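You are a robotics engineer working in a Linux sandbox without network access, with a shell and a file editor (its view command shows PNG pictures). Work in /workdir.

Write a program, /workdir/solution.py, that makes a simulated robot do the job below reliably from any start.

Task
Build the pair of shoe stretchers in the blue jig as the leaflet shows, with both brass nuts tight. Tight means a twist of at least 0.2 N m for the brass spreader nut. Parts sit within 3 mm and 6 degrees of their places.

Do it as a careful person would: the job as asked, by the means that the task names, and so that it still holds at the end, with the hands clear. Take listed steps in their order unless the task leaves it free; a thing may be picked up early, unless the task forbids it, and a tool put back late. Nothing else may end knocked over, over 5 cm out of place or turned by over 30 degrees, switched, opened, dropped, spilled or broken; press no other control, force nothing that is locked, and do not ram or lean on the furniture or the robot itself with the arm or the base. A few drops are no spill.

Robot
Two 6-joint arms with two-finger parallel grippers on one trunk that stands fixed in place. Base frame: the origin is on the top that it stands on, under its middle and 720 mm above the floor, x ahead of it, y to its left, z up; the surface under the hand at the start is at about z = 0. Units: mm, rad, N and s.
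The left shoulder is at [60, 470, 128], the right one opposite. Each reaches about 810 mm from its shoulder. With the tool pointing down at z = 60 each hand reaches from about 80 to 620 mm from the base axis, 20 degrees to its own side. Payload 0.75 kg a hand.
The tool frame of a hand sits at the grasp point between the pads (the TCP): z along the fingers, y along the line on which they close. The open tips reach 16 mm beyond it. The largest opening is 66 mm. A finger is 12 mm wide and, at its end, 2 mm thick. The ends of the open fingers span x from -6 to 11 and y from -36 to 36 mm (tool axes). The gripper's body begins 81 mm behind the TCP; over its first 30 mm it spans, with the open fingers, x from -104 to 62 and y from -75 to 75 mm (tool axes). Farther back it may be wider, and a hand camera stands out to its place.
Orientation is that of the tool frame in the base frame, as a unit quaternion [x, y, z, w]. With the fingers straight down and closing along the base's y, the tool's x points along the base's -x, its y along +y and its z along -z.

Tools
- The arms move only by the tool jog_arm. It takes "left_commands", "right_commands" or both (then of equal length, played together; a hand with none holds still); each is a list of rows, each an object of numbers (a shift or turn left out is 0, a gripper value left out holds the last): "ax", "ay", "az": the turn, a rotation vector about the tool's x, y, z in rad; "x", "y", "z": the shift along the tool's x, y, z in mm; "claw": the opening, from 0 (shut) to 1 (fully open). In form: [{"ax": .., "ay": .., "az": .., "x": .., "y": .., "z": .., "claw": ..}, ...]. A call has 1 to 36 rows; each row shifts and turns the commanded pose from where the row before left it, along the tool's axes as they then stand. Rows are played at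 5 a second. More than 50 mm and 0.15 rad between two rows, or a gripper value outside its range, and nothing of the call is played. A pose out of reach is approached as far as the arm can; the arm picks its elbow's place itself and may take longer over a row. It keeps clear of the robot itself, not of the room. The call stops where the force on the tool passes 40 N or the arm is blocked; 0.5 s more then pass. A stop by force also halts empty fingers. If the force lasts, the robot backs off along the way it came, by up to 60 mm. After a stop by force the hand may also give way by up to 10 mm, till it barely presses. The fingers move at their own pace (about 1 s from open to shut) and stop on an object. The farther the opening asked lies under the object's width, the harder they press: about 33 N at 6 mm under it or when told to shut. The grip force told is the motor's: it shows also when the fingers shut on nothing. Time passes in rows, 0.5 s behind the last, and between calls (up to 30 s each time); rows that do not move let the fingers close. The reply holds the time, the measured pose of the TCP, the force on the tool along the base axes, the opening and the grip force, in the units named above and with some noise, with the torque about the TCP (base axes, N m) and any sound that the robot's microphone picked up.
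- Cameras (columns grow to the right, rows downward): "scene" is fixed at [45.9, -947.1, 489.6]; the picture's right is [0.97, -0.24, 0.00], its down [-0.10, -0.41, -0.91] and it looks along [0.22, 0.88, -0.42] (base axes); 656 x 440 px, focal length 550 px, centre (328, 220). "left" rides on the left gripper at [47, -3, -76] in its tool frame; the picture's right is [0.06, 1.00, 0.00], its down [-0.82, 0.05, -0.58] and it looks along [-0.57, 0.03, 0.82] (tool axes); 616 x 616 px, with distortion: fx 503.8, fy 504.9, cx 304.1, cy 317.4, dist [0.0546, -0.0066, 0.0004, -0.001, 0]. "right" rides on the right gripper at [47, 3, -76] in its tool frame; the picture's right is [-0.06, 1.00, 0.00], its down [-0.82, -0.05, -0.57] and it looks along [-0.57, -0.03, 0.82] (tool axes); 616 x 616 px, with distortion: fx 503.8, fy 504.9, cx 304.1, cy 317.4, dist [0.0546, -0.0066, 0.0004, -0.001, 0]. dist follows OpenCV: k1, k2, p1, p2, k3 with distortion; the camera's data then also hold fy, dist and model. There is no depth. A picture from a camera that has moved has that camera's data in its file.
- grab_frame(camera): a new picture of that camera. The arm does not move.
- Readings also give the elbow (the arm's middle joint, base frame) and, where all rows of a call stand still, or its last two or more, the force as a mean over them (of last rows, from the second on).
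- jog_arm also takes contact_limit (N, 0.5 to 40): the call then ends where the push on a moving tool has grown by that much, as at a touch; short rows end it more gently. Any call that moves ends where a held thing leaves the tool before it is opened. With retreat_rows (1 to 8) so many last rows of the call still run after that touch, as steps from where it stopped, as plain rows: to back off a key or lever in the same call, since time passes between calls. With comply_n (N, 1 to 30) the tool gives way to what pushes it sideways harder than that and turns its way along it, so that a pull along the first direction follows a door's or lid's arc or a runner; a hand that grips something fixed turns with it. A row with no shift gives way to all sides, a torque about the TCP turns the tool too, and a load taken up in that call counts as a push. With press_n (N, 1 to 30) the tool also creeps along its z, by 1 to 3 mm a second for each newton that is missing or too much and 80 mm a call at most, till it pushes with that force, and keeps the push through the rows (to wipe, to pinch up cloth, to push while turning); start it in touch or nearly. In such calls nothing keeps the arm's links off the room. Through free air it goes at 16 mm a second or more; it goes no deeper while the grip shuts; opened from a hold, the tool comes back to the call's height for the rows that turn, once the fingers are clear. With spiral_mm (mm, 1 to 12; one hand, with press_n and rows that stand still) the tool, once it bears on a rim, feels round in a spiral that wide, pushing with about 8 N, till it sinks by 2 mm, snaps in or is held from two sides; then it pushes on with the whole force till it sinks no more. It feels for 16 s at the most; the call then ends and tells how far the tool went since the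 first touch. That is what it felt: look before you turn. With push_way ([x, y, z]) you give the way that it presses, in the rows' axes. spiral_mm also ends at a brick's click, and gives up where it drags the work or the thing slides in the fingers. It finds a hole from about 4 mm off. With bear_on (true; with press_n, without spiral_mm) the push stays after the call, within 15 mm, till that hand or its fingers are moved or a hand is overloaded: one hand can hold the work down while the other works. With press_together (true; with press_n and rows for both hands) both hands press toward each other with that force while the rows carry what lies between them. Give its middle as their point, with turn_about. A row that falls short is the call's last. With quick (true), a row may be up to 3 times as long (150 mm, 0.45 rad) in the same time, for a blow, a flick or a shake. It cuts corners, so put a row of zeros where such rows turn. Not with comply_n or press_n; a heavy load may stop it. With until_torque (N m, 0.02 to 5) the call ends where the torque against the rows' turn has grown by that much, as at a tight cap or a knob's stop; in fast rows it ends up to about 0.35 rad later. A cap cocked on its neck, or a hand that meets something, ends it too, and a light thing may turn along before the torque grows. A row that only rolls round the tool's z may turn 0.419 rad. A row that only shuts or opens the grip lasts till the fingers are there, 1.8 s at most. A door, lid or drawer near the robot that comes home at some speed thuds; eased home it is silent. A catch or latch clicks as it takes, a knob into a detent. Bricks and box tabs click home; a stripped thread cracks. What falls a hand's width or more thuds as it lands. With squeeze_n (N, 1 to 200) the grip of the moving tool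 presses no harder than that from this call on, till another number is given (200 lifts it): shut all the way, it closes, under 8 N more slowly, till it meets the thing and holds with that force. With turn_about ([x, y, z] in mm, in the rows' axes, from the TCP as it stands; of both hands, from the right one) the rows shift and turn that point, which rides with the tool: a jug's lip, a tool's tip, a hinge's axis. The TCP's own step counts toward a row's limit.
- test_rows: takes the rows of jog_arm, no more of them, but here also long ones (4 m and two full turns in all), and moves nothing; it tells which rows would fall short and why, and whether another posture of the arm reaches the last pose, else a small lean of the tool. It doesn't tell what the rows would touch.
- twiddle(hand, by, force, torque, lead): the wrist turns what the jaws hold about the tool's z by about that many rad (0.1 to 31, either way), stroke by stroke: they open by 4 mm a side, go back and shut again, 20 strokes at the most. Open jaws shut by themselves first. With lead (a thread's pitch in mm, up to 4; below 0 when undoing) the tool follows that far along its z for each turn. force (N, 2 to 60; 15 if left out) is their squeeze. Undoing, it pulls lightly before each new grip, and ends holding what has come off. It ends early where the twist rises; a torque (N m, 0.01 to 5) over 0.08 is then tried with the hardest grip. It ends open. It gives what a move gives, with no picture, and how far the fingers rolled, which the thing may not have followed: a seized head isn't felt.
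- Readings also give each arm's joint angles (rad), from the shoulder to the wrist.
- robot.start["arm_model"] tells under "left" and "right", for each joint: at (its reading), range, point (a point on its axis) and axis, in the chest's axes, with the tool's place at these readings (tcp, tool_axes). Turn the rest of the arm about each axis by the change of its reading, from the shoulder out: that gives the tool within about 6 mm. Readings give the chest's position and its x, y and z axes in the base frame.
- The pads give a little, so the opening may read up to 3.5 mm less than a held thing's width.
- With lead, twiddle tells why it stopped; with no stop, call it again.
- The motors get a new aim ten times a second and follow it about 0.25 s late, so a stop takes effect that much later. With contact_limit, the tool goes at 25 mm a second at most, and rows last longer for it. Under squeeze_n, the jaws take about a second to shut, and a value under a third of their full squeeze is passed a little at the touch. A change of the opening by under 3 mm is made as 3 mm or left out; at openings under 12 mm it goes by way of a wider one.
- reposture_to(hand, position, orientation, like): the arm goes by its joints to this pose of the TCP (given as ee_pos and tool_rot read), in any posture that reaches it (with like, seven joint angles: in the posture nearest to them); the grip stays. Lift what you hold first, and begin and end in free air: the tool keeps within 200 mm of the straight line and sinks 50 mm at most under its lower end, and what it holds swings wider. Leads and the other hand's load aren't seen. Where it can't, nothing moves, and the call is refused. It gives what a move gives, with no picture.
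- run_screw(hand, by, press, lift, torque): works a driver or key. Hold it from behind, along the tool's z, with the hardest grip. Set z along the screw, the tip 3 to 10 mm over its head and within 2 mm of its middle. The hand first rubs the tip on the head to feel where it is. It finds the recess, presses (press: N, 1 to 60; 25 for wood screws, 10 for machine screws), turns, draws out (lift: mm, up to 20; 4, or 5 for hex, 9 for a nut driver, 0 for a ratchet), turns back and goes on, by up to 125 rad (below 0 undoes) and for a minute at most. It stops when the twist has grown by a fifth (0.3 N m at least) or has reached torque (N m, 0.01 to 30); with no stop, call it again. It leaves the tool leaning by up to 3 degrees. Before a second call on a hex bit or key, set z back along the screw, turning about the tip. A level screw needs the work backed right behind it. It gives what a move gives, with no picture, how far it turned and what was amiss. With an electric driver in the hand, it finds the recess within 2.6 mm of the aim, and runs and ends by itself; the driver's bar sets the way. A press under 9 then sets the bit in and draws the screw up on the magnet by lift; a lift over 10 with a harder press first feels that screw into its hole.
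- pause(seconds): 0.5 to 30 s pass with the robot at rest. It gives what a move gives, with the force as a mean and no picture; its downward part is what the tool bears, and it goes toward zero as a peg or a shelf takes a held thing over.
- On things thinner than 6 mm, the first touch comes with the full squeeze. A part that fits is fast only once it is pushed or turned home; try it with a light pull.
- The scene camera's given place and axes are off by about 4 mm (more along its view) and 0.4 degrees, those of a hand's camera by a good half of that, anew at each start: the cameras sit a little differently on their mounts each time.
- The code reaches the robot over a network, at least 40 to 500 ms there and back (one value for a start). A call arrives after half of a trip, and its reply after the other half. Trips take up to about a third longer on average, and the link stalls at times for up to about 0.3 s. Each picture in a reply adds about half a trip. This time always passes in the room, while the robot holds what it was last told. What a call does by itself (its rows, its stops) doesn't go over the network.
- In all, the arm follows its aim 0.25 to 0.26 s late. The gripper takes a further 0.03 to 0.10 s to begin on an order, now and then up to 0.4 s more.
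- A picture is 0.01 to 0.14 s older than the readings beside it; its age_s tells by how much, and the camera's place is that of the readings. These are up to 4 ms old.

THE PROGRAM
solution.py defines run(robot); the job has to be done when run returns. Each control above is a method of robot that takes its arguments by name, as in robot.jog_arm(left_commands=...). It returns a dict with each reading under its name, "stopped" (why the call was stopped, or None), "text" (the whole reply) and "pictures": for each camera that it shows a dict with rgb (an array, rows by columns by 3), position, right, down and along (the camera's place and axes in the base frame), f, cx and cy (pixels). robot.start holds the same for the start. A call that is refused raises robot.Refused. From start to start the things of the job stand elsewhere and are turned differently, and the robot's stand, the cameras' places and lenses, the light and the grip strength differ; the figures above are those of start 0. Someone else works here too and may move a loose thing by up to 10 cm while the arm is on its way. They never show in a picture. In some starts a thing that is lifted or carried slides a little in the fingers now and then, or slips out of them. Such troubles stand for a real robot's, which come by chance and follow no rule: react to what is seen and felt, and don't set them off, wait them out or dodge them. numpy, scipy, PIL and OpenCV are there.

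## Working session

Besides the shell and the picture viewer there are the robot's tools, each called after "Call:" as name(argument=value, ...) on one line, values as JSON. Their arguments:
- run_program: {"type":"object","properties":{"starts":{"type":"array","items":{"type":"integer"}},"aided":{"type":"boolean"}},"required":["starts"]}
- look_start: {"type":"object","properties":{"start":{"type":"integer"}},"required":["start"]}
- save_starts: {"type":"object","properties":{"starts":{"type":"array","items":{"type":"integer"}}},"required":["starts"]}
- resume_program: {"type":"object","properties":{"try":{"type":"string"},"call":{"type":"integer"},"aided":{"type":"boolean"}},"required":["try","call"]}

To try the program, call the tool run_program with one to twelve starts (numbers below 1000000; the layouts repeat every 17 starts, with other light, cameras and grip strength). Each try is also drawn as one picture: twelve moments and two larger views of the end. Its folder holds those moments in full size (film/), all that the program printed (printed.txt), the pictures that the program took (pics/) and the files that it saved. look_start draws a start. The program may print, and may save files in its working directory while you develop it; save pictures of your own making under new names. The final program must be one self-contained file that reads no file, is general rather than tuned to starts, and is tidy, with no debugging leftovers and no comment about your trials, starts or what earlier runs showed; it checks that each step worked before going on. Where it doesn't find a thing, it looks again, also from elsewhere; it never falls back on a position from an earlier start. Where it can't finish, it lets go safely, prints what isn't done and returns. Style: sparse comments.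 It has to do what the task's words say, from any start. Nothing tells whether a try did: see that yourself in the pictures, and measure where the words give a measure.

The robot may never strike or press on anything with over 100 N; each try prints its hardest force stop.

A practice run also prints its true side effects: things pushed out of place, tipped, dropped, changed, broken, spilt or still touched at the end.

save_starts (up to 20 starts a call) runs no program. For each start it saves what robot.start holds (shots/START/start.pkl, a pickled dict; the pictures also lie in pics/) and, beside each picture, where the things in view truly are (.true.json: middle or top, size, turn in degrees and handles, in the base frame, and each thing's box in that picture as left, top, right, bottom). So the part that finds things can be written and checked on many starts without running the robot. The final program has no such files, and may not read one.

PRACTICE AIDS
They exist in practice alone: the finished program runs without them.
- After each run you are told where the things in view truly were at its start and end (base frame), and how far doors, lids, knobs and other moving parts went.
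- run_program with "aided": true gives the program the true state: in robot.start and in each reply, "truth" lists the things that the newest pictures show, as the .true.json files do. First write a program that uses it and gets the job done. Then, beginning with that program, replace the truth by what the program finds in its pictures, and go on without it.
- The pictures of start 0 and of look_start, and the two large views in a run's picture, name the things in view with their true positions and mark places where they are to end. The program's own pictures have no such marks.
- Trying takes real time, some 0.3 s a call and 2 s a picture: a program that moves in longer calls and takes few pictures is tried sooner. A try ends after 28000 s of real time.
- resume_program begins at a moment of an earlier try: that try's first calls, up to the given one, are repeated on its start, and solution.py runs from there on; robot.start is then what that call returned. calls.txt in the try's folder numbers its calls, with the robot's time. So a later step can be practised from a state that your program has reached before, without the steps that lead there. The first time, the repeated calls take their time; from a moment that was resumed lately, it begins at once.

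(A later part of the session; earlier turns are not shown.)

```bash
cd /workdir/my; cat src/a_geometry.py src/b_shapes.py src/c_arm.py
```

```text
"""Builds the two shoe stretchers in the jig.

Each arm calibrates itself on the jig, finds the parts by fitting their outlines to its pictures, and sets
them in place in the leaflet's order. Lengths are in mm. The work frame has its origin on the table under the
middle of the jig, x toward the toe end and z up.
"""
import collections
import functools
import itertools

import cv2
import numpy as np
from scipy.spatial import ConvexHull
from scipy.spatial.transform import Rotation

cv2.setNumThreads(1)
X, Y, Z = np.eye(3)


def LOG(*a):
    pass


class Trouble(Exception):
    """A step went wrong and has to be tried again."""


# ---------------------------------------------------------------- poses

def make(position=(0, 0, 0), rotation=np.eye(3)):
    position, rotation = np.asarray(position, float), np.asarray(rotation, float)
    pose = np.zeros(np.broadcast_shapes(position.shape[:-1], rotation.shape[:-2]) + (4, 4))
    pose[..., :3, :3], pose[..., :3, 3], pose[..., 3, 3] = rotation, position, 1
    return pose


def shift(x=0.0, y=0.0, z=0.0):
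    return make((x, y, z))


def turn(axis, angle):
    angle = np.asarray(angle, float)[..., None, None]
    k = np.cross(np.eye(3), axis)
    return make(rotation=np.eye(3) + np.sin(angle) * k + (1 - np.cos(angle)) * (k @ k))


def inv(pose):
    back = np.swapaxes(pose[..., :3, :3], -1, -2)
    return make(-(back @ pose[..., :3, 3:])[..., 0], back)


def apply(pose, points):
    return points @ np.swapaxes(pose[..., :3, :3], -1, -2) + (pose[..., None, :3, 3] if pose.ndim > 2 else pose[:3, 3])


def exp6(twist):
    return make(twist[..., :3], Rotation.from_rotvec(twist[..., 3:]).as_matrix())


def log6(pose):
    return np.concatenate([pose[..., :3, 3], Rotation.from_matrix(pose[..., :3, :3]).as_rotvec()], -1)


def norm(v):
    return np.linalg.norm(v, axis=-1)


def unit(v):
    return v / norm(v)[..., None]


def stiffness(*sigmas):
    return np.diag(1 / np.array(sigmas, float) ** 2)


def degrees(start, stop, step):
    return np.radians(np.arange(start, stop + step / 2, step))


# ---------------------------------------------------------------- shapes

def box(x0, x1, y0, y1):
    return np.array([[x0, y0], [x1, y0], [x1, y1], [x0, y1]], float)


def ring(x, y, radius, count=16):
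    a = np.arange(count) * 2 * np.pi / count
    return np.c_[x + radius * np.cos(a), y + radius * np.sin(a)]


def rounded(x0, x1, y0, y1, radius):
    a = degrees(180, 270, 22.5)
    centres = box(x0 + radius, x1 - radius, y0 + radius, y1 - radius)
    return np.vstack([c + radius * np.c_[np.cos(a + k * np.pi / 2), np.sin(a + k * np.pi / 2)]
                      for k, c in enumerate(centres)])


def at(outline, *heights):
    return np.vstack([np.c_[outline, np.full(len(outline), float(z))] for z in heights])


def planes_of(points):
    return np.unique(np.round(ConvexHull(points).equations, 5), axis=0)


def outside(planes, points):
    """How far each point lies outside a convex solid, at least."""
    return (points @ planes[:, :3].T + planes[:, 3]).max(-1)


def skin(points, spacing):
    """Points spread over the hull of the given ones."""
    found = []
    for corners in points[ConvexHull(points).simplices]:
        n = int(norm(corners - np.roll(corners, 1, 0)).max() / spacing * 1.5) + 1
        i, j = np.triu_indices(n + 1)
        found.append(np.c_[i, j - i, n - j] / n @ corners)
    found = np.vstack([points] + found)
    return found[np.unique(np.round(found / spacing), axis=0, return_index=True)[1]]


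class Shape:
    """Convex solids together with the edges that can show in a picture."""

    def __init__(self):
        self.solids, self.corners, self.lines, self.holes, self.tint = [], [], [], [], None

    def solid(self, points, sharp=50, drawn=True):
        hull = ConvexHull(points)
        self.solids.append(planes_of(points))
        self.corners.append(points[hull.vertices])
        normals = hull.equations[:, :3]
        for face, k in itertools.product(range(len(normals) if drawn else 0), range(3)):
            other, ends = hull.neighbors[face, k], points[np.delete(hull.simplices[face], k)]
            bend = normals[face] @ normals[other]
            if other > face and bend < 0.999999:
                self.line(*ends, normals[face], normals[other], bend < np.cos(np.radians(sharp)))
        return self

    def line(self, a, b, normal, other, sharp=True):
        stops = np.linspace(a, b, int(np.ceil(norm(b - a) / 12)) + 1)
        self.lines += [np.r_[p, q, normal, other, sharp] for p, q in zip(stops, stops[1:])]

    def loop(self, points, normal):
        for a, b in zip(points, np.roll(points, -1, 0)):
            self.line(a, b, normal, normal)
        return self

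    def bore(self, x, y, radius, dark=False):
        rim, planes = ring(x, y, radius), self.solids[0]
        upper = planes[planes[:, 2] > 0.05]
        top = (-(rim @ upper[:, :2].T + upper[:, 3]) / upper[:, 2]).min(1)
        if dark:
            self.holes += [(np.array([x, y, top.mean()]), Z, radius), (np.array([x, y, 0]), -Z, radius)]
        return self.loop(np.c_[rim, top], Z).loop(at(rim, 0), -Z)

    def edges(self):
        return np.array(self.lines)

    def hull(self):
        points = np.vstack(self.corners)
        return points[ConvexHull(points).vertices]

    def middle(self):
        return (self.hull.min(0) + self.hull.max(0)) / 2

    def radius(self):
        return norm(self.hull - self.middle).max()

    def surface(self):
        return np.vstack([skin(points, 3.0) for points in self.corners])

    def sparse(self):
        return skin(self.hull, 8.0)

    def envelope(self):
        ways = unit(np.array([v for v in itertools.product((-2, -1, 0, 1, 2), repeat=3) if np.gcd.reduce(v) == 1]))
        return np.c_[ways, -(ways @ self.hull.T).max(1)]

    def hides(self, eye, points):
        hidden = np.zeros(len(points), bool)
        for planes in self.solids:
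            a = planes[:, :3] @ eye + planes[:, 3] + 0.25
            b = points @ planes[:, :3].T + planes[:, 3] + 0.25
            t = a / np.where(a == b, 1e-9, a - b)
            enter = np.where((a > 0) & (b <= 0), t, 0).max(1)
            leave = np.where((a <= 0) & (b > 0), t, 1).min(1)
            hidden |= (enter < leave) & ~((a > 0) & (b > 0)).any(1)
        return hidden


def spine_shape():
    shape = Shape().solid(at(rounded(0, 57.85, -14.7, 14.7, 4.3), 0, 4))
    shape.solid(at(rounded(132.2, 205.8, -29.7, 29.7, 4.3), 0, 4))
    for x in (51.7, 133.4):
        shape.solid(at(box(x, x + 4.5, -13.85, 13.85), 3, 20.9))
    for y in (-8.53, 8.53):
        shape.solid(at(ring(y, 14.9, 4.55, 20), 54.7, 134.4)[:, [2, 0, 1]])
    for x, y, top in ((9.8, 0, 30.5), (34.8, 0, 30.5), (157.9, -25, 30.5), (157.9, 25, 30.5), (196, -23, 24.3),
                      (196, 23, 24.3)):
        shape.solid(np.vstack([at(ring(x, y, 3), 3, top - 3.1), at(ring(x, y, 1.6), top)]))
    return shape.solid(np.vstack([at(ring(170, 0, 3), 3, 55.9), at(ring(170, 0, 2), 57.4)]))


def toe_shape(hand):
    section = np.array([(0, 0), (.9, 0), (.97, .2), (1, .33), (.96, .58), (.86, .76), (.66, .93), (.45, .99), (0, 1)])
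    stations = ((0, 28.9, 33.4), (17.8, 32.5, 33.4), (44.1, 33, 33.3), (61.1, 30.65, 29.6), (76.7, 26.4, 24.5),
                (89.7, 20.2, 19.3), (100, 12, 14.2), (105.2, 3.7, 9.25))
    points = np.vstack([at(section * [hand * width, height], x)[:, [2, 0, 1]] for x, width, height in stations])
    return Shape().solid(points).bore(18, 15 * hand, 3.5, True).bore(56, 13 * hand, 3.5, True)


def heel_shape():
    a, points = degrees(-90, 90, 15), []
    for z, half, length, bend in ((0, 20.55, 52.55, 30.4), (5.15, 22.8, 54.65, 32.5), (27.4, 22.5, 54.3, 31.85),
                                  (38.3, 20.25, 51.85, 30.35), (42.3, 17.1, 48, 28)):
        back = np.c_[-bend - (length - bend) * np.cos(a), half * np.sin(a)]
        points.append(at(np.vstack([back, [[0, half - 0.8], [0, 0.8 - half]]]), z))
    return Shape().solid(np.vstack(points)).bore(-15.1, 0, 3.5, True).bore(-40.1, 0, 3.5, True)


def wedge_shape():
    shape = Shape().solid(at(rounded(-15, 15, -20, 20, 5), 18, 26.9))
    shape.solid(np.vstack([at(box(-15, 15, -6.65, 6.65), 0), at(box(-15, 15, -9.45, 9.45), 18.4)]))
    return shape.bore(0, 0, 3.8)


def nut_shape():
    return Shape().solid(at(ring(0, 0, 12.85, 32), 0, 12)).bore(0, 0, 3.3)


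TABLE, MAT, JIG_TOP, POCKET_FLOOR, STATION, TABLE_EDGE = 0.7, 11.0, 25.0, 21.8, 55.0, 525.0
JIG_RIM = rounded(-135, 135, -104.9, 104.9, 7.8)
JIG = Shape().solid(at(JIG_RIM, MAT, JIG_TOP), sharp=180)


def bench_shape():
    shape = Shape().solid(at(JIG_RIM, MAT, JIG_TOP), drawn=False).loop(at(JIG_RIM, JIG_TOP), Z)
    for y, (x0, x1, half) in itertools.product((-STATION, STATION), ((12.4, 88.95, 31.25), (-119.55, -59.1, 16.25))):
        rim = at(box(x0, x1, y - half, y + half), JIG_TOP)
        for a, b, wall in zip(rim, np.roll(rim, -1, 0), (Y, -X, -Y, X)):
            shape.line(a, b, wall, Z)
    return shape.loop(at(box(-146.4, 146.1, -416.6, 416.6), MAT - 0.25), Z)


BENCH = bench_shape()
PEGS = Shape().solid(at(ring(0, 365, 2.7, 8), MAT, 23)).solid(at(ring(75, 365, 2.7, 8), MAT, 23))
BOARD = at(box(-150, 150, -420, 420), -50, MAT)

MAX_OPENING, FINGERTIP, PAD_MIDDLE = 66.0, 16.0, 2.5
FINGER = np.vstack([at(box(-3.5, 8.5, 0, 2), 16), at(box(-25, 30, 1, 23), -44), at(box(-19, 24, 1, 25), -74)])
HAND_BODY = [at(box(-22, 27, -76, 76), -72, -98), at(box(25, 62, -14, 14), -63, -90),
             at(box(-108, -22, -23, 23), -80, -128), at(box(-32, 32, -42, 42), -95, -230)]


def fingers(opening):
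    return [(FINGER + Y * opening / 2) * [1, side, 1] for side in (-1, 1)]


# ---------------------------------------------------------------- arms

UPPER_ARM, FOREARM, HAND = np.array([59.55, 0, 300]), 300.0, 199.75
LOWEST = np.array([-2.95, -1.72, 0.42, -2.9, 0.3, -2.93])
HIGHEST = np.array([2.95, 1.15, 2.95, 2.9, 2.1, 2.93])
PLAY = np.array([5, 11.5, 9, 3, 1, 4.3]) / 1000
DROOP = np.array([0, 18, 0, 0, 0, 0]) / 1000
SWAY = np.array([10, 0, 0, 8, 0, 8]) / 1000
ROLL_LIMIT = 2.75
TRAVEL = np.array([2, 2, 1.5, 1, 1, 0.7])
DOWN = turn(Y, np.pi)
CALIBRATION_PRIOR = stiffness(*[0.04] * 6, 30, 30, 6, 0.008, 0.008, 0.06, *[2.5] * 3, *[0.005] * 3)
VIEW_NOISE = np.diag(np.array([0.3] * 3 + [0.001] * 3) ** 2)


def forward(q, side):
    """The tool's pose seen from the shoulder."""
    q = np.moveaxis(q, -1, 0)
    return (turn(Z, -side * q[0]) @ turn(Y, q[1]) @ make(UPPER_ARM) @ turn(Y, q[2]) @ shift(z=FOREARM)
            @ turn(Z, -side * q[3]) @ turn(Y, q[4]) @ shift(z=HAND) @ turn(Z, -side * q[5]))


def inverse(pose, side):
    wrist = pose[..., :3, 3] - HAND * pose[..., :3, 2]
    heading, upper = np.arctan2(wrist[..., 1], wrist[..., 0]), norm(UPPER_ARM)
    bend = np.arccos(np.clip((norm(wrist) ** 2 - upper ** 2 - FOREARM ** 2) / (2 * upper * FOREARM), -1, 1))
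    crook = np.arctan2(UPPER_ARM[0], UPPER_ARM[2])
    lean = (np.arctan2(norm(wrist[..., :2]), wrist[..., 2]) - crook
            - np.arctan2(FOREARM * np.sin(bend), upper + FOREARM * np.cos(bend)))
    m = inv(turn(Z, heading) @ turn(Y, lean + bend + crook)) @ pose
    return np.stack([-side * heading, lean, bend + crook, -side * np.arctan2(m[..., 1, 2], m[..., 0, 2]),
                     np.arccos(np.clip(m[..., 2, 2], -1, 1)), -side * np.arctan2(m[..., 2, 1], -m[..., 2, 0])], -1)


def way_in(tool):
    """The direction nearest to straight up along which the fingers can leave a part."""
    return unit(Z - tool[2, 1] * tool[:3, 1])


def camera_pose(picture):
    axes = np.array([picture['right'], picture['down'], picture['along']]).T
    return make(picture['position'], Rotation.from_matrix(axes).as_matrix())


class Arm:
    """One arm. Its joint offsets, its place and its camera's mount are learnt from pictures of the bench."""

    def __init__(self, robot, name):
        self.robot, self.name, self.side = robot, name, 1 if name == 'left' else -1
        reply = robot.pause(seconds=1)
        angles = np.delete(reply[name + '_joint angles'], 2)
        self.shoulder = np.array(reply[name + '_ee_pos']) - forward(angles, self.side)[:3, 3]
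        self.read(reply)
        self.sag, self.approaches = np.zeros(6), 0
        self.restart()
        self.base = make(self.shoulder)
        self.first = self.picture()
        self.mount = inv(self.base @ forward(self.q, self.side)) @ camera_pose(self.first)
        self.errors, self.spread, self.sightings = np.zeros(18), np.linalg.inv(CALIBRATION_PRIOR), []
        self.load, self.width, self.mat_tones, self.mat = None, 0.0, [], np.zeros(3, np.float32)

    def read(self, reply):
        pose = forward(np.delete(reply[self.name + '_joint angles'], 2), self.side)
        pose[:3, 3] = reply[self.name + '_ee_pos'] - self.shoulder
        self.q, self.opening = inverse(pose, self.side), reply[self.name + '_gripper_width']
        self.twist = -pose[:3, 2] @ reply[self.name + '_moment']
        return reply

    def call(self, control, **arguments):
        try:
            return self.read(getattr(self.robot, control)(**arguments))
        except self.robot.Refused as refusal:
            self.restart()
            raise Trouble(f'the robot refused a move: {refusal}')

    @property
    def dropped(self):
        return self.load and self.opening < self.width - 6

    def picture(self):
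        return self.robot.grab_frame(camera=self.name)['pictures'][self.name]

    def joints_at(self, picture):
        return inverse(make(-self.shoulder) @ camera_pose(picture) @ inv(self.mount), self.side)

    @property
    def root(self):
        return self.base @ exp6(self.errors[6:12])

    @property
    def eye(self):
        return self.mount @ exp6(self.errors[12:])

    def tool(self, q=None):
        return self.root @ forward((self.q if q is None else q) + self.errors[:6], self.side)

    def solve(self, pose):
        """Joint readings for tool poses, and how far they keep from the joints' limits."""
        q = inverse(inv(self.root) @ pose, self.side) - self.errors[:6]
        low, high = np.minimum(q, q + self.errors[:6]), np.maximum(q, q + self.errors[:6])
        return q, np.minimum(low - LOWEST, HIGHEST - high).min(-1)

    def camera_model(self, q):
        """Camera poses at these readings, and their change with each calibration value."""
        e = (self.errors + np.vstack([np.zeros(18), np.eye(18) * 1e-5]))
        poses = ((self.base @ exp6(e[:, 6:12])) @ forward(q[:, None] + e[:, :6], self.side)
                 @ (self.mount @ exp6(e[:, 12:])))
        change = log6((inv(poses[:, :1]) @ poses[:, 1:]).reshape(-1, 4, 4)).reshape(-1, 18, 6) / 1e-5
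        return poses[:, 0], np.swapaxes(change, 1, 2)

    def doubt(self, cameras, jacobians):
        """The covariance of these camera poses, and how many pixels the bench may seem out of place from them."""
        spread = jacobians @ self.spread @ np.swapaxes(jacobians, 1, 2) + VIEW_NOISE
        sigma = np.sqrt(np.diagonal(spread, axis1=1, axis2=2))
        angle = sigma[:, 3:5].max(1) + sigma[:, :3].max(1) / np.maximum(cameras[:, 2, 3] - MAT, 60)
        return spread, 2 * self.first['f'] * angle

    def learn(self, q, camera, information):
        weight = np.linalg.inv(np.linalg.inv(information + 1e-6 * np.eye(6)) + VIEW_NOISE)
        self.sightings.append((q, camera, weight))
        q, cameras, weights = map(np.array, zip(*self.sightings))
        trust = np.ones(len(q))
        for _ in range(4):
            poses, jacobian = self.camera_model(q)
            miss = log6(inv(poses) @ cameras)
            weighted = np.swapaxes(jacobian, 1, 2) @ weights * trust[:, None, None]
            self.spread = np.linalg.inv(CALIBRATION_PRIOR + (weighted @ jacobian).sum(0))
            step = self.spread @ (np.einsum('nij,nj->i', weighted, miss) - CALIBRATION_PRIOR @ self.errors)
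            self.errors = self.errors + step
            miss -= jacobian @ step
            trust = 1 / (1 + np.einsum('ni,nij,nj->n', miss, weights, miss) / 25)

    def jog(self, rows, **options):
        return self.call('jog_arm', **{self.name + '_commands': rows}, **options)

    def restart(self):
        self.command, self.aim, self.way = self.q.copy(), self.q.copy(), np.zeros(6)

    def follow(self, path, opening=None, gain=1.0, **options):
        """Go through joint readings, leading each joint by its sag and, the way it moves, by its friction's play.

        The sag is corrected by this share of what is missed at the end; with none, the hand may be touching.
        """
        run, rows, start = np.zeros(6), [], self.command
        for q in path:
            move = np.where(np.abs(q - self.aim) > 0.0008, q - self.aim, 0)
            self.way, run = np.where(move, np.sign(move), self.way), np.where(move * run < 0, 0, run) + move
            self.aim = self.aim + move
            command = self.aim + self.sag + self.way * PLAY - DROOP * np.sin(self.aim[1] + 0.2)
            for count in itertools.count(int(np.abs(move).max() / 0.2) + 1):
                poses = forward(np.linspace(self.command, command, count + 1), self.side)
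                steps = log6(inv(poses[:-1]) @ poses[1:])
                if norm(steps[:, :3]).max() <= 45 and norm(steps[:, 3:]).max() <= 0.145:
                    break
            rows += [dict(zip(('x', 'y', 'z', 'ax', 'ay', 'az'), map(float, step))) for step in steps]
            self.command = command
        if opening is not None:
            rows[0]['claw'] = float(np.clip(opening / MAX_OPENING, 0, 1))
        for first in range(0, len(rows), 36):
            reply = self.jog(rows[first:first + 36], **options)
            if reply['stopped'] and 'contact_limit' in options and not self.dropped:
                line = np.linspace(start, self.command, 100)
                self.restart()
                self.command = line[norm((self.tool(line) - self.tool())[:, :3, 3]).argmin()]
                LOG('touch')
                return
            if reply['stopped']:
                self.restart()
                raise Trouble(f'the {self.name} arm was stopped on its way')
            if self.dropped:
                raise Trouble(f'the {self.load.kind.name} has slipped out')
        LOG('arrived', self.name, gain, self.lag.round(1), *(v.round(4).tolist() for v in (self.q, self.command - self.q, run)))
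        if 'out of reach' in reply['text']:
            short = norm(self.lag) > 6 or f'row {len(rows) - first}:' in reply['text']
            LOG('short', short, [line for line in reply['text'].split('\n') if 'out of reach' in line])
            if short:
                self.restart()
                raise Trouble(f'the {self.name} arm does not reach that far')
        elif gain and norm(self.lag) > 18:
            self.sag = np.zeros(6)
            raise Trouble(f'the {self.name} arm is held up by something')
        else:
            self.sag = np.clip(self.sag + gain * np.clip(np.abs(run) / 0.008, 0, 1) * (self.aim - self.q), -0.05, 0.05)
        self.approaches *= gain < 1

    @property
    def lag(self):
        return (self.tool() - self.tool(self.aim))[:3, 3]

    def glide(self, target, step=12.0, **options):
        """Go in a straight line."""
        start = self.tool(self.aim)
        twist = log6(inv(start) @ target)
        count = int(max(norm(twist[:3]) / step, norm(twist[3:]) / 0.1)) + 1
        path, margin = self.solve(start @ exp6(np.linspace(0, twist, count + 1)[1:]))
        if margin.min() < -0.1 or np.abs(np.diff([self.aim, *path], axis=0)).max() > 1:
            raise Trouble(f'the {self.name} arm cannot go that way')
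        self.follow(path, **options)

    def settle(self, target, up, points, tolerance, depth=4.0, tries=5):
        """Come down onto a pose, always in the same way, till these points of the tool's frame are in place."""
        path = self.solve(make(np.outer((18, 18, 15, 12, 9, 6, 3, 0), up)) @ target)[0]
        path += np.outer((1, 1, 0.67, 0.33, 0, 0, 0, 0), SWAY)
        for _ in range(tries):
            self.follow(path, gain=1 / min(self.approaches + 1, 4))
            self.approaches += 1
            miss = apply(self.tool(), points) - apply(target, points)
            LOG('settle', self.approaches, miss.ravel())
            if norm(miss[:, :2]).max() < tolerance and abs(miss[0, 2]) < depth:
                break

    def lower(self, target, way=Z):
        """Go down gently to a pose, and a little on if the joints stick short of it. Tells what is left."""
        self.glide(target, 3, gain=0, contact_limit=16)
        if 2.5 < self.lag[2] < 5.5:
            self.glide(make(-2.5 * way) @ target, 1.3, gain=0, contact_limit=16)
        return self.tool()[2, 3] - target[2, 3]

    def relax(self):
        """Take the strain off the joints, so that the hand stays where it is when it lets go."""
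        self.aim, self.way = self.q.copy(), np.zeros(6)
        self.follow([self.aim], gain=0)

    def withdraw(self, distance=55):
        self.glide(make(distance * way_in(self.tool())) @ self.tool(self.aim), 7)

    def roll(self, angle):
        """Turn the hand about its own axis, clockwise as seen from behind."""
        count = int(abs(angle) / 0.4) + 1
        if self.jog([{'az': float(angle / count)}] * count)['stopped']:
            self.restart()
            raise Trouble(f'the {self.name} hand was stopped in a turn')
        self.command[5] -= self.side * angle
        self.aim[5] -= self.side * angle

    def room_to_roll(self, way):
        return ROLL_LIMIT + way * self.side * self.aim[5]

    def grip(self, opening):
        self.jog([{'claw': float(np.clip(opening / MAX_OPENING, 0, 1))}])
```

```bash
cd /workdir/my; cat src/d_vision.py src/e_parts.py
```

```text
# ---------------------------------------------------------------- pictures

TINTS = ('steel', 'cedar', 'black', 'brass')
CONTRASTS = {'cedar': ('steel', 'black'), 'black': ('cedar', 'brass'), 'brass': ('steel', 'cedar', 'black')}


@functools.lru_cache
def lens_maps(f, fy, cx, cy, distortion, size):
    given, ideal = (np.array([[f, 0, cx], [0, v, cy], [0, 0, 1]]) for v in (fy, f))
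    return cv2.initUndistortRectifyMap(given, np.array(distortion, float), None, ideal, size, cv2.CV_32FC1)


def sample(image, pixels, method=cv2.INTER_LINEAR):
    pixels = pixels.astype(np.float32)
    return cv2.remap(image, pixels[..., 0], pixels[..., 1], method, borderMode=cv2.BORDER_REPLICATE)


class View:
    """A hand camera's picture, free of distortion, with the fingers masked out."""

    def __init__(self, arm, picture):
        self.focal, self.centre = picture['f'], np.array([picture['cx'], picture['cy']])
        self.size = picture['rgb'].shape[1::-1]
        maps = lens_maps(self.focal, picture['fy'], *self.centre, tuple(picture['dist']), self.size)
        self.image = cv2.GaussianBlur(cv2.remap(picture['rgb'], *maps, cv2.INTER_CUBIC), (0, 0), 0.7)
        self.arm, self.q, self.opening, self.sighting = arm, arm.joints_at(picture), arm.opening, None
        self.update()

    def update(self):
        self.pose = self.arm.tool(self.q) @ self.arm.eye
        if self.sighting:
            _, camera, weight = self.sighting
            self.pose = self.pose @ exp6(VIEW_NOISE @ weight @ log6(inv(self.pose) @ camera))
        self.tool, self.screened = self.pose @ inv(self.arm.eye), (None, None)
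        hidden = np.zeros(self.size[::-1], np.uint8)
        for finger in fingers(self.opening):
            cv2.fillConvexPoly(hidden, cv2.convexHull(self.project(apply(self.tool, finger)).astype(np.int32)), 1)
        doubt = np.sqrt(np.diag(self.arm.spread)[12:14].max())
        hidden = cv2.dilate(hidden, np.ones((int(9 + 10 * doubt),) * 2, np.uint8))
        self.free = np.pad(hidden[14:-14, 14:-14] == 0, 14)

    def project(self, points):
        local = (points - self.pose[:3, 3]) @ self.pose[:3, :3]
        return local[..., :2] / np.maximum(local[..., 2:], 5) * self.focal + self.centre

    def rays(self, pixels):
        flat = (pixels - self.centre) / self.focal
        return unit(np.concatenate([flat, np.ones_like(flat[..., :1])], -1)) @ self.pose[:3, :3].T

    def on_plane(self, pixels, height):
        rays = self.rays(pixels)
        return self.pose[:3, 3] + rays * (height - self.pose[2, 3]) / np.minimum(rays[..., 2:], -0.05)

    def sees(self, points):
        cells = np.clip(np.round(self.project(points)), 0, np.array(self.size) - 1).astype(int)
        return self.free[cells[..., 1], cells[..., 0]] & ((points - self.pose[:3, 3]) @ self.pose[:3, 2] > 15)

    def blueness(self):
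        light = np.log(self.image + np.float32(8))
        return cv2.GaussianBlur(light[..., 2] - light[..., 0], (0, 0), 1)

    def tones(self, points):
        """Redness, brightness and blueness where these points show."""
        light = np.log(sample(self.image, self.project(points)) + np.float32(4))
        return light - light[..., 1:2] * np.float32([1, 0, 1])

    def evidence(self, points, tint):
        """From -1 to 1, whether the points show in this tint; 0 where the picture cannot tell."""
        tones, behind = self.tones(points), sample(self.known, self.project(points), cv2.INTER_NEAREST)
        red, bright, blue = np.moveaxis(tones - self.arm.mat, -1, 0)
        glare = np.clip((tones[..., 1] + np.maximum(tones[..., 0], 0) - np.log(236)) / 0.04, 0, 1)
        pale = np.minimum((blue + 0.11) / 0.04, (0.2 - red) / 0.04)
        grey = np.minimum(pale, (red - 0.035) / 0.02)
        white = np.where(behind, -1, np.minimum(pale, (bright - min(0.5, np.log(235) - self.arm.mat[1])) / 0.05))
        cedar = (red + 0.45 * blue - 0.185) / 0.04
        value = {'cedar': cedar, 'steel': np.maximum(grey, white),
                 'brass': np.maximum((-blue - 1.3 * red - 0.14) / 0.06, white),
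                 'black': np.maximum(np.minimum(grey, (-0.15 - bright) / 0.1),
                                     np.minimum((-1.1 - bright) / 0.2, -cedar)),
                 'table': np.minimum(np.minimum(red - 0.12, -0.1 - blue) / 0.02, -cedar)}[tint]
        telling = self.shows(points) & np.isin(behind, [0] + [TINTS.index(t) + 1 for t in CONTRASTS.get(tint, ())])
        return (np.clip(value, -1 if tint == 'black' else glare - 1, 1) * telling).astype(np.float32)

    def cover(self, things, furniture):
        """Note the tint and the distance of known things in the picture. What lies beyond the table counts as hidden."""
        eye, cells = self.pose[:3, 3], np.array(self.size) // 4
        if self.screened[0] is not furniture:
            pixels = np.stack(np.meshgrid(*[np.arange(3.5, n, 8) for n in self.size]), -1)
            points = self.on_plane(pixels.reshape(-1, 2), 1)
            off = furniture.hides(eye, points) | (np.abs(points[:, :2]) > (370, TABLE_EDGE)).any(1)
            self.screened = furniture, cv2.resize(off.reshape(pixels.shape[:2]).astype(np.uint8), self.size)
        self.known, nearest = self.screened[1] * np.uint8(9), np.full(cells[::-1], 1e3, np.float32)
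        for shape, pose in sorted(things, key=lambda thing: TINTS.index(thing[0].tint)):
            points = apply(pose, shape.surface)
            spots = (self.project(points) // 4).astype(int)
            inside = ((spots >= 0) & (spots < cells)).all(1) & ((points - eye) @ self.pose[:3, 2] > 5)
            if inside.any():
                np.minimum.at(nearest, tuple(spots[inside].T[::-1]), norm(points[inside] - eye).astype(np.float32))
                for corners in shape.corners:
                    outline = cv2.convexHull(self.project(apply(pose, corners)).astype(np.int32))
                    cv2.fillConvexPoly(self.known, outline, TINTS.index(shape.tint) + 1)
        self.known = cv2.dilate(self.known, np.ones((5, 5), np.uint8))
        nearest = cv2.resize(cv2.erode(nearest, np.ones((5, 5))), self.size, interpolation=cv2.INTER_NEAREST)
        self.clear = np.where(self.known == 0, 1e4, np.where(self.known == 9, 0, nearest)).astype(np.float32)

    def shows(self, points):
        """Whether the points lie in the picture with nothing known in front of them."""
        clear = sample(self.clear, self.project(points), cv2.INTER_NEAREST)
        return self.sees(points) & (norm(points - self.pose[:3, 3]) < clear)

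    def outline(self, shape, pose, blockers=(), step=4):
        """Visible points on the shape's edges, with their pixels and the edges' outward normals."""
        eye, edges = apply(inv(pose), self.pose[:3, 3]), shape.edges
        toward = unit(eye - edges[:, :3])
        front, other = (toward * edges[:, 6:9]).sum(1), (toward * edges[:, 9:12]).sum(1)
        edges = edges[(front * other < 0) | (edges[:, 12] > 0) & (np.minimum(front, other) > 0.15)]
        ends = apply(pose, edges[:, :6].reshape(-1, 3))
        near = self.sees(ends).reshape(-1, 2).any(1)
        if not near.any():
            return np.zeros((0, 3)), np.zeros((0, 2)), np.zeros((0, 2))
        edges, (a, b) = edges[near], np.swapaxes(self.project(ends).reshape(-1, 2, 2)[near], 0, 1)
        length = norm(b - a) + 1e-9
        total = np.r_[0, np.cumsum(length)]
        along = np.arange(step / 2, total[-1], step)
        i = np.searchsorted(total, along) - 1
        t = ((along - total[i]) / length[i])[:, None]
        local = edges[i, :3] * (1 - t) + edges[i, 3:6] * t
        points = apply(pose, local)
        pixels, normals = self.project(points), (b - a)[i][:, ::-1] * [1, -1] / length[i, None]
        outward = self.project(apply(pose, local + 0.2 * (edges[i, 6:9] + edges[i, 9:12]))) - pixels
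        normals *= np.where((outward * normals).sum(1) < 0, -1, 1)[:, None]
        shown = self.unhidden(points, self.sees(points) & ~shape.hides(eye, local), blockers)
        return points[shown], pixels[shown], normals[shown]

    def unhidden(self, points, shown, blockers):
        for blocker, place in blockers:
            back = inv(place)
            origin, ray = apply(back, self.pose[:3, 3]), unit(points - self.pose[:3, 3]) @ place[:3, :3]
            close = shown & (norm(np.cross(blocker.middle - origin, ray)) < blocker.radius)
            if close.any():
                shown[close] = ~blocker.hides(origin, apply(back, points[close]))
        return shown

    def nearest_edges(self, pixels, normals, span, mask=None):
        """Offsets along the normals to the likeliest edge, and how distinct each is."""
        reach = np.arange(-int(span) - 2, int(span) + 3.0)
        line = pixels[:, None] + normals[:, None] * reach[:, None]
        aside = normals[:, None, ::-1] * [1.2, -1.2]
        profile = sum(sample(self.image if mask is None else mask, line + k * aside) / 3 for k in (-1, 0, 1))
        slope = (profile[:, 2:] - profile[:, :-2]) / 2
        slope = norm(slope) if mask is None else np.maximum(-slope, 0)
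        peaks = (slope[:, 1:-1] >= slope[:, :-2]) & (slope[:, 1:-1] > slope[:, 2:])
        k = (peaks * np.sqrt(slope[:, 1:-1]) * np.exp(-1.5 * (reach[2:-2] / span) ** 2)).argmax(1)
        rows = np.arange(len(k))
        before, top, after = (slope[rows, k + i] for i in range(3))
        weight = peaks[rows, k] * np.clip(top / 3 - 0.4, 0, 1)
        offset = reach[k + 2] + 0.5 * (before - after) / np.minimum(before - 2 * top + after, -1e-6)
        return np.where(weight > 0, offset, 0), weight

    def nearest_holes(self, shape, pose, span):
        """The shape's open holes, the pixel offsets to the likeliest dark spot near each, and how distinct that is."""
        for middle, normal, radius in shape.holes:
            point = apply(pose, middle)
            toward = self.pose[:3, 3] - point
            if unit(toward) @ pose[:3, :3] @ normal > 0.5 and self.sees(point + at(ring(0, 0, radius, 4), 0)).all():
                cell = radius * self.focal / norm(toward) / 4
                half = int(min(span / cell, 16))
                offsets = np.moveaxis(np.mgrid[-half - 12:half + 13, -half - 12:half + 13], 0, -1) * cell
                light = np.log(sample(self.image, self.project(point) + offsets)[..., 0] + np.float32(8))
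                darkness = (cv2.GaussianBlur(light, (0, 0), 5) - cv2.GaussianBlur(light, (0, 0), 2.2))[12:-12, 12:-12]
                offsets = offsets[12:-12, 12:-12]
                best = np.unravel_index((darkness * np.exp(-0.7 * (norm(offsets) / span) ** 2)).argmax(), darkness.shape)
                yield point, offsets[best], np.clip(darkness[best] / 0.15 - 1, 0, 1)

    def pull(self, points, normals):
        """How far each point's pixel moves along its normal when the point moves."""
        local = (points - self.pose[:3, 3]) @ self.pose[:3, :3]
        depth = local[:, 2:]
        return np.c_[normals, -(normals * local[:, :2]).sum(1, keepdims=True) / depth] * self.focal / depth \
            @ self.pose[:3, :3].T


def align(shape, pose, views, spans, prior, pivot=None, blockers=(), mask=None):
    """Move a shape onto the edges in the pictures. Gives its pose, the share of edges found and the information."""
    pivot = make(apply(pose, shape.middle)) if pivot is None else pivot
    start, total = inv(pivot) @ pose, np.eye(4)
    for span in spans:
        rows = []
        for view in views:
            points, pixels, normals = view.outline(shape, pose, blockers, 4 if span < 6 else 6)
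            if len(points):
                found = np.c_[points, normals, np.column_stack(view.nearest_edges(pixels, normals, span, mask)), np.ones(len(points))]
                for point, offset, distinct in view.nearest_holes(shape, pose, 3 * span) if span > 4 else ():
                    found = np.vstack([found] + [[*point, *way, offset @ way, 150 * distinct, 4] for way in np.eye(2)])
                pull = view.pull(found[:, :3], found[:, 3:5]) @ pivot[:3, :3]
                rows.append(np.c_[pull, np.cross(apply(inv(pivot), found[:, :3]), pull), found[:, 5:]])
        if sum(map(len, rows)) < 12:
            return pose, 0.0, np.zeros((6, 6))
        rows = np.vstack(rows)
        jacobian, offset, distinct = rows[:, :6] / rows[:, 8:], rows[:, 6] / rows[:, 8], rows[:, 7]
        step, scale, gone = np.zeros(6), max(span / 2, 0.6), log6(total)
        for _ in range(6):
            weighted = jacobian.T * distinct / (1 + ((offset - jacobian @ step) / scale) ** 2) ** 2 / (2 * scale) ** 2
            information = weighted @ jacobian
            step = np.linalg.solve(information + prior, weighted @ offset - prior @ gone)
            scale = max(scale * 0.75, span / 8, 0.6)
        total = exp6(step) @ total
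        pose = pivot @ total @ start
    return pose, (distinct / (1 + (offset - jacobian @ step) ** 4)).mean(), information


def find_jig(view):
    """The pose of the blue rectangle that the picture shows, or None."""
    cells = np.stack(np.meshgrid(np.arange(20, 700, 4.0), np.arange(-400, 400, 4.0), indexing='ij'), -1)
    points = np.dstack([cells, np.full(cells.shape[:2], JIG_TOP)])
    seen = view.sees(points).astype(np.float32)
    blue = sample(view.blueness(), view.project(points)) * seen
    offsets = np.stack(np.meshgrid(*[np.arange(-216, 217, 4.0)] * 2, [0.0], indexing='ij'), -1)[:, :, 0]
    best = (0.12, None)
    for yaw in degrees(-30, 30, 3):
        beyond = (np.abs(apply(turn(Z, -yaw), offsets)[..., :2]) - JIG_RIM.max(0)).max(-1)
        inner, outer = (beyond < 0).astype(np.float32), ((beyond > 0) & (beyond < 30)).astype(np.float32)
        (a, count), (b, rim) = ([cv2.filter2D(m, -1, k, borderType=0) for m in (blue, seen)] for k in (inner, outer))
        contrast = (a / (count + 1) - b / (rim + 1)) * (count > 0.6 * inner.sum()) * (rim > 0.4 * outer.sum())
        peak = np.unravel_index(contrast.argmax(), contrast.shape)
        if contrast[peak] > best[0]:
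            best = (contrast[peak], shift(*cells[peak]) @ turn(Z, yaw))
    return best[1]


def calibrate(view, blockers):
    """Teach the arm what the bench's edges in this picture tell."""
    arm, pose = view.arm, np.eye(4)
    (spread,), (span,) = arm.doubt(*arm.camera_model(view.q[None]))
    prior = np.linalg.inv(spread * 4)
    if span > 12:
        blue, probes = view.blueness(), at(np.mgrid[-120:121:20, -240:241:20].reshape(2, -1).T, JIG_TOP)
        probes = probes[view.sees(probes)]
        on, off = np.abs(probes[:, 1]) < 90, np.abs(probes[:, 1]) > 120
        if min(on.sum(), off.sum()) < 12:
            return False
        values = sample(blue, view.project(probes)[None])[0]
        level = (np.percentile(values[on], 60) + np.percentile(values[off], 65)) / 2
        mask = cv2.GaussianBlur(np.clip((blue - level) * 800 + 50, 0, 100), (0, 0), 1)
        pose = align(JIG, pose, [view], np.geomspace(min(span, 60), 6, 6), prior, view.pose, blockers, mask)[0]
    pivot = view.pose
    pose, score, information = align(BENCH, pose, [view], (min(span, 5), 3, 2.5), prior, pivot, blockers)
    if score < (0.75 if span > 8 else 0.55):
        return False
    arm.learn(view.q, inv(pose) @ pivot, information)
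    view.sighting = arm.sightings[-1]
    view.update()
    probes = at(np.mgrid[-130:131:30, 125:400:30].reshape(2, -1).T * [1, arm.side], MAT)
    if view.sees(probes).any():
        arm.mat_tones.append(view.tones(probes[None])[0, view.sees(probes)])
        arm.mat = np.median(np.vstack(arm.mat_tones), 0)
    return True


# ---------------------------------------------------------------- finding the parts

class Kind:
    """A sort of part. Its holds are (closing axis, width, depths of the fingertips, {place: how little it is liked})."""

    def __init__(self, name, shape, tint, weight_at, seat, entry, holds, twins=np.eye(4)[None]):
        self.name, self.shape, self.tint, self.weight_at = name, shape, tint, np.array(weight_at, float)
        self.seat, self.entry, self.holds, self.twins, shape.tint = seat, entry, holds, twins, tint

    def grips(self):
        """Poses of the tool in the part's frame, with their widths and costs."""
        found = []
        for axis, width, depths, places in self.holds:
            along = X if axis[2] else -Z
            frame = make(rotation=np.column_stack([np.cross(axis, along), axis, along]))
            for (place, cost), depth, angle, flip in itertools.product(places.items(), depths, degrees(0, 345, 15), (0, np.pi)):
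                grip = (make(place) @ frame @ turn(Y, angle) @ turn(Z, flip)
                        @ shift(0 if self is NUT else -PAD_MIDDLE, 0, depth - FINGERTIP))
                if hand_distance(apply(inv(grip), self.shape.surface), width) > -0.7:
                    found.append((grip, width, cost + 0.15 * (max(depths) - depth)))
        return tuple(map(np.array, zip(*found)))

    def stances(self):
        """The part's poses at rest on a level top, under its centre of mass, with the angle that would tip each."""
        points = self.shape.hull - self.weight_at
        planes = planes_of(points)
        found = []
        for plane in planes[np.argsort(-planes[:, 3])]:
            down = plane[:3]
            if all(down @ pose[2, :3] > -0.9 for pose, _ in found):
                upright = make(rotation=Rotation.align_vectors([-Z], [down])[0].as_matrix())
                standing = apply(upright, points)
                foot = standing[standing[:, 2] < plane[3] + 0.2, :2]
                room = -ConvexHull(foot, qhull_options='QJ').equations[:, 2].max()
                if room > 0.5:
                    found.append((shift(z=-plane[3]) @ upright @ make(-self.weight_at), np.arctan2(room, -plane[3])))
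        return found


class Part:
    def __init__(self, kind, pose):
        self.kind, self.shape, self.pose = kind, kind.shape, pose
        self.station, self.looks, self.tight, self.misses = None, 0, False, 0

    @property
    def points(self):
        return apply(self.pose, self.shape.surface)

    @property
    def place(self):
        return apply(self.pose, self.shape.middle)


def toe_kind(name, hand):
    return Kind(name, toe_shape(hand), 'cedar', (44, 14 * hand, 14), shift(140, 10 * hand, 4), 26.5, [
        (Y, 32.8, (0, 3, 6), {(x, 16.4 * hand, 12): abs(x - 32) / 25 for x in (14, 18, 22, 32, 42, 52)}),
        (Z, 33.4, (0, 4), {(x, 9 * hand, 16.7): 0.5 for x in (14, 28, 42)}),
        (unit(hand * Y - Z), 44.5, (4, 8), {(x, 15.4 * hand, 17.2): 2 for x in (20, 32, 44)}),
        (unit(hand * Y + Z), 37.7, (5, 9), {(x, 13.8 * hand, 13.2): 3 for x in (20, 32, 44)})])


SPINE = Kind('spine', spine_shape(), 'steel', (121, 0, 9), shift(-118.3, 0, POCKET_FLOOR), JIG_TOP - POCKET_FLOOR, [
    (Y, 26.1, (5, 8), {(x, 0, 15): (120 - x) / 10 for x in (80, 92, 104, 108, 112, 116, 120)}),
    (Z, 9.1, (11, 15), {(x, 0, 14.9): 3 + (116 - x) / 10 for x in (96, 106, 116)})])
LEFT_TOE, RIGHT_TOE = toe_kind('left toe half', 1), toe_kind('right toe half', -1)
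HEEL = Kind('heel block', heel_shape(), 'cedar', (-25, 0, 20), shift(49.9, 0, 4), 26.5, [
    (Y, 45.2, (2, 6), {(x, 0, z): abs(x + 22) / 20 + (z - 14) / 30 for x in (-12, -22, -30) for z in (14, 22)}),
    (X, 54.6, (2, 6), {(-27.3, 0, z): 1.5 for z in (14, 22)}),
    (Z, 42.3, (5,), {(x, y, 21.1): 0.5 for x in (-12, -24, -34) for y in (-8, 0, 8)})])
WEDGE = Kind('wedge', wedge_shape(), 'black', (0, 0, 16.8), shift(170, 0, 18.6), 38.8, [
    (X, 30.0, (3, 7), {(0, 0, 10): 0.2, (0, 0, 16): 0, (0, 0, 22): 0.3}),
    (Y, 40.0, (0, 2, 5), {(x, 0, 22.5): 0.4 for x in (-5, 0, 5)}),
    (Z, 26.9, (3, 7), {(x, 0, 13.45): 1.5 for x in (-8, 0, 8)})], turn(Z, degrees(0, 180, 180)))
NUT = Kind('nut', nut_shape(), 'brass', (0, 0, 6), shift(170, 0, 45.5), 11.9, [
    *((axis, 25.4, (1.5, 3), {(0, 0, 6): 0}) for axis in at(ring(0, 0, 1, 12)[:6], 0)),
    (Z, 12.0, (-3, 2), {(0, 0, 6): 2})],
    np.concatenate([turn(Z, degrees(0, 15, 15)) @ flip for flip in (np.eye(4), shift(z=12) @ turn(X, np.pi))]))
KINDS = (SPINE, LEFT_TOE, RIGHT_TOE, HEEL, WEDGE, NUT)


def ground(points):
    x, y = np.abs(points[..., 0]), np.abs(points[..., 1])
    return np.where((x < 135) & (y < 105), JIG_TOP, np.where((x < 150) & (y < 420), MAT, TABLE))


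def hover(shape, pose):
    points = apply(pose, shape.sparse)
    return (points[..., 2] - ground(points)).min(-1)


def silhouette(view, shape, pose, screen, cell, half):
    """What the shape hides of a square that lies in the xy plane of a screen's frame."""
    image, back = np.zeros((2 * half + 1,) * 2, np.float32), inv(screen)
    eye = apply(back, view.pose[:3, 3])
    for corners in shape.corners:
        rays = apply(back @ pose, corners) - eye
        flat = (eye[:2] - rays[:, :2] * eye[2] / np.minimum(rays[:, 2:], -1)) / cell + half
        cv2.fillConvexPoly(image, cv2.convexHull((flat[:, ::-1] * 16).astype(np.int32)), 1, shift=4)
    return image


def square(screen, cell, half):
    return apply(screen, np.dstack([*np.mgrid[-half:half + 1, -half:half + 1] * cell, np.zeros((2 * half + 1,) * 2)]))


def best_views(views, points, count):
    """The pictures that show these points best, from different sides, and the share that the second best shows."""
    ways = np.array([view.pose[:3, 3] - points.mean(0) for view in views]).reshape(-1, 3)
    shown = np.array([view.shows(points[None]).mean() for view in views]) * (unit(ways)[:, 2] > 0.5)
    worth, chosen = shown ** 2 * (shown > 0.2) / np.sqrt(norm(ways) + 100), []
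    while len(chosen) < count and worth.any():
        i = worth.argmax()
        chosen.append(views[i])
        worth = worth * np.minimum(1, 0.3 + 2 * norm(unit(ways) - unit(ways[i])))
        worth[i] = 0
    return chosen, np.sort(np.r_[0, 0, shown])[-2]


def overlap(kind, pose, views):
    """How well the shape's silhouette agrees with the area of its colour."""
    cell, inside, whole = kind.shape.radius / 45, 0.0, 1.0
    for view in views:
        screen = make(apply(pose, kind.shape.middle), view.pose[:3, :3]) @ DOWN
        evidence = view.evidence(square(screen, cell, 62), kind.tint)
        shade = silhouette(view, kind.shape, pose, screen, cell, 62)
        rim = cv2.dilate(shade, np.ones((int(10 / cell),) * 2)) - shade
        inside += (shade * np.maximum(evidence, 0)).sum()
        whole += (shade * np.abs(evidence) + rim * np.maximum(evidence, 0)).sum()
    return inside / whole


LOOSE, LEVEL = stiffness(8, 8, 5, 0.2, 0.2, 0.3), stiffness(8, 8, 0.1, 0.003, 0.003, 0.3)


def refine(kind, pose, views, blockers, prior=LOOSE, spans=(8, 8, 5, 5, 3, 2.5), pivot=None):
    """The pose that fits the pictures, near a given one, and a score of up to 1 for it."""
    if kind is SPINE and prior is LOOSE:
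        pose, spans = align(kind.shape, pose, views, spans[:-2], LEVEL, blockers=blockers)[0], spans[-3:]
    pose, share, _ = align(kind.shape, pose, views, spans, prior, pivot, blockers)
    return pose, (share + overlap(kind, pose, views)) / 2


def guesses(kind, place, views, attitudes, lifts, count):
    """The poses near a place whose silhouettes cover the part's colour best."""
    shape = kind.shape
    cell, half, reach = shape.radius / (36 if kind is SPINE else 18), 46 if kind is SPINE else 24, 26 if kind is SPINE else 12
    maps = [view.evidence(square(make(place), cell, half + reach), kind.tint) for view in views]
    poses = make(place) @ attitudes @ make(-shape.middle)
    poses[:, 2, 3] -= hover(shape, poses)
    poses = np.concatenate([shift(z=lift) @ poses for lift in lifts])
    below = place[2] - apply(poses, shape.middle[None])[:, 0, 2]
    if len(lifts) > 1:
        poses = poses[np.argsort(np.abs(below - 3))[:3 * len(attitudes)]]
    else:
        poses[:, 2, 3] += np.maximum(below - 15, 0)
    scores = []
    for pose in poses:
        match = sum(cv2.matchTemplate(evidence, silhouette(view, shape, pose, make(place), cell, half), cv2.TM_CCORR)
                    for view, evidence in zip(views, maps))
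        pose[:2, 3] += (np.array(np.unravel_index(match.argmax(), match.shape)) - reach) * cell
        scores.append(match.max() * cell ** 2)
    chosen = []
    for i in np.argsort(scores)[::-1]:
        if all(apart(kind, poses[i], other)[1] > 8 / shape.radius + 0.1 for _, other in chosen):
            chosen.append((scores[i], poses[i]))
            if len(chosen) == count:
                break
    return chosen


def apart(kind, a, b):
    """The distance and the angle between two poses of a part, up to its symmetry."""
    distance = norm(apply(a, kind.shape.middle) - apply(b, kind.shape.middle))
    if kind is NUT:
        return distance, np.arccos(min(abs(a[:3, 2] @ b[:3, 2]), 1))
    cosine = (np.einsum('ij,nij->n', b[:3, :3], (a @ kind.twins)[:, :3, :3]).max() - 1) / 2
    return distance, np.arccos(np.clip(cosine, -1, 1))


def sunk(kind, pose, blockers):
    """How far a part in this pose would reach into the ground or into other things, beyond what its holes allow."""
    points, depths = apply(pose, kind.shape.surface[::3]), [0, -hover(kind.shape, pose) - 1 - 3 * (kind is SPINE)]
    for shape, place in blockers:
        local = apply(inv(place), points)
        if norm(local - shape.middle).min() < shape.radius:
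            depths += [-outside(planes, local).min() - 3 for planes in shape.solids]
    return max(depths)


def identify(tint, place, views, blockers):
    """The part that best explains a patch of colour, with its score."""
    kinds = [kind for kind in KINDS if kind.tint == tint]
    around = at(ring(0, 0, kinds[0].shape.radius, 12), 0)
    views = best_views(views, place + np.vstack([around * 0.8, around * 0.3]), 4)[0]
    piled = tint != 'steel' and (np.abs(place[:2]) < (140, 125)).all()
    random, best, found = np.random.default_rng(len(blockers)), (0.0, None), []
    for stage in range(3 if views else 0):
        earlier, found = found, []
        for kind in kinds:
            if stage == 1:
                near = [pose for _, pose, other in earlier[:4] if other is kind]
                attitudes = [exp6(np.c_[np.zeros((100, 3)), random.normal(0, 0.05 if kind is SPINE else 0.22, (100, 3))])
                             @ pose for pose in near]
            elif stage == 2 and kind is not SPINE:
                attitudes = [make(rotation=Rotation.random(200 if kind is NUT else 1000, random).as_matrix())]
            else:
                attitudes = [turn(Z, degrees(0, 355, 5 if kind is SPINE else 10)) @ pose
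                             for pose, _ in (kind.stances[:1] if kind is SPINE and stage == 0 else kind.stances[:6])]
            if attitudes:
                attitudes = make(rotation=np.concatenate(attitudes)[:, :3, :3])
                lifts = np.arange(0, 57, 7.0) if piled else [0.0]
                found += [(*guess, kind) for guess in guesses(kind, place, views[:3], attitudes, lifts, 4)]
        found.sort(key=lambda guess: -guess[0])
        for cover, pose, kind in found:
            if cover > max(0.8 * found[0][0], 100):
                pose, score = refine(kind, pose, views, blockers)
                best = max(best, (score - 0.02 * sunk(kind, pose, blockers), Part(kind, pose)), key=lambda pair: pair[0])
        if best[0] > GOOD[tint] or best[0] < POOR - 0.1 * piled:
            break
    return best


GOOD, POOR, FAIR = {'cedar': 0.87, 'steel': 0.78, 'black': 0.8, 'brass': 0.83}, 0.5, 0.68


def discover(views, parts, furniture, places):
    """Add to the parts whatever else the pictures show over these places, given as a grid."""
    for tint in ('cedar', 'steel', 'black', 'brass'):
        tried, misses, changed = np.zeros(places.shape[:2], bool), 0, True
        while misses < 3:
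            blockers = [(part.shape, part.pose) for part in parts]
            if changed:
                for view in views:
                    view.cover(blockers, furniture)
                maps = np.array([agreement(views, places + Z * height, tint) - height / 500 for height in HEIGHTS])
            level, *cell = np.unravel_index((maps * ~tried).argmax(), maps.shape)
            complete = all(sum(part.kind is kind for part in parts) >= 2 for kind in KINDS if kind.tint == tint)
            if (maps * ~tried).max() < (0.55 if complete else 0.3):
                break
            place = places[tuple(cell)] + Z * HEIGHTS[level]
            score, part = identify(tint, place, views, blockers)
            changed = score > FAIR and (score > GOOD[tint] or sum(other.kind is part.kind for other in parts) < 2)
            tried |= norm((places - place)[..., :2]) < (12 if changed else 30)
            LOG(tint, place, round(maps[level, cell[0], cell[1]], 2), round(score, 2), part and part.kind.name)
            if changed:
                parts.append(part)
            else:
                misses += 1


def agreement(views, points, tint):
    """How far all pictures agree that there is something of this tint at each point."""
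    votes = np.array([view.evidence(points, tint) for view in views])
    agreed = np.where(votes > 0, votes, 2 * votes).sum(0) / (np.abs(votes).sum(0) + 0.4)
    return cv2.GaussianBlur(np.maximum(agreed, 0), (0, 0), {'brass': 1.3, 'black': 1.7}.get(tint, 2.5))


HEIGHTS = (7, 17, 28, 39, 50)
```

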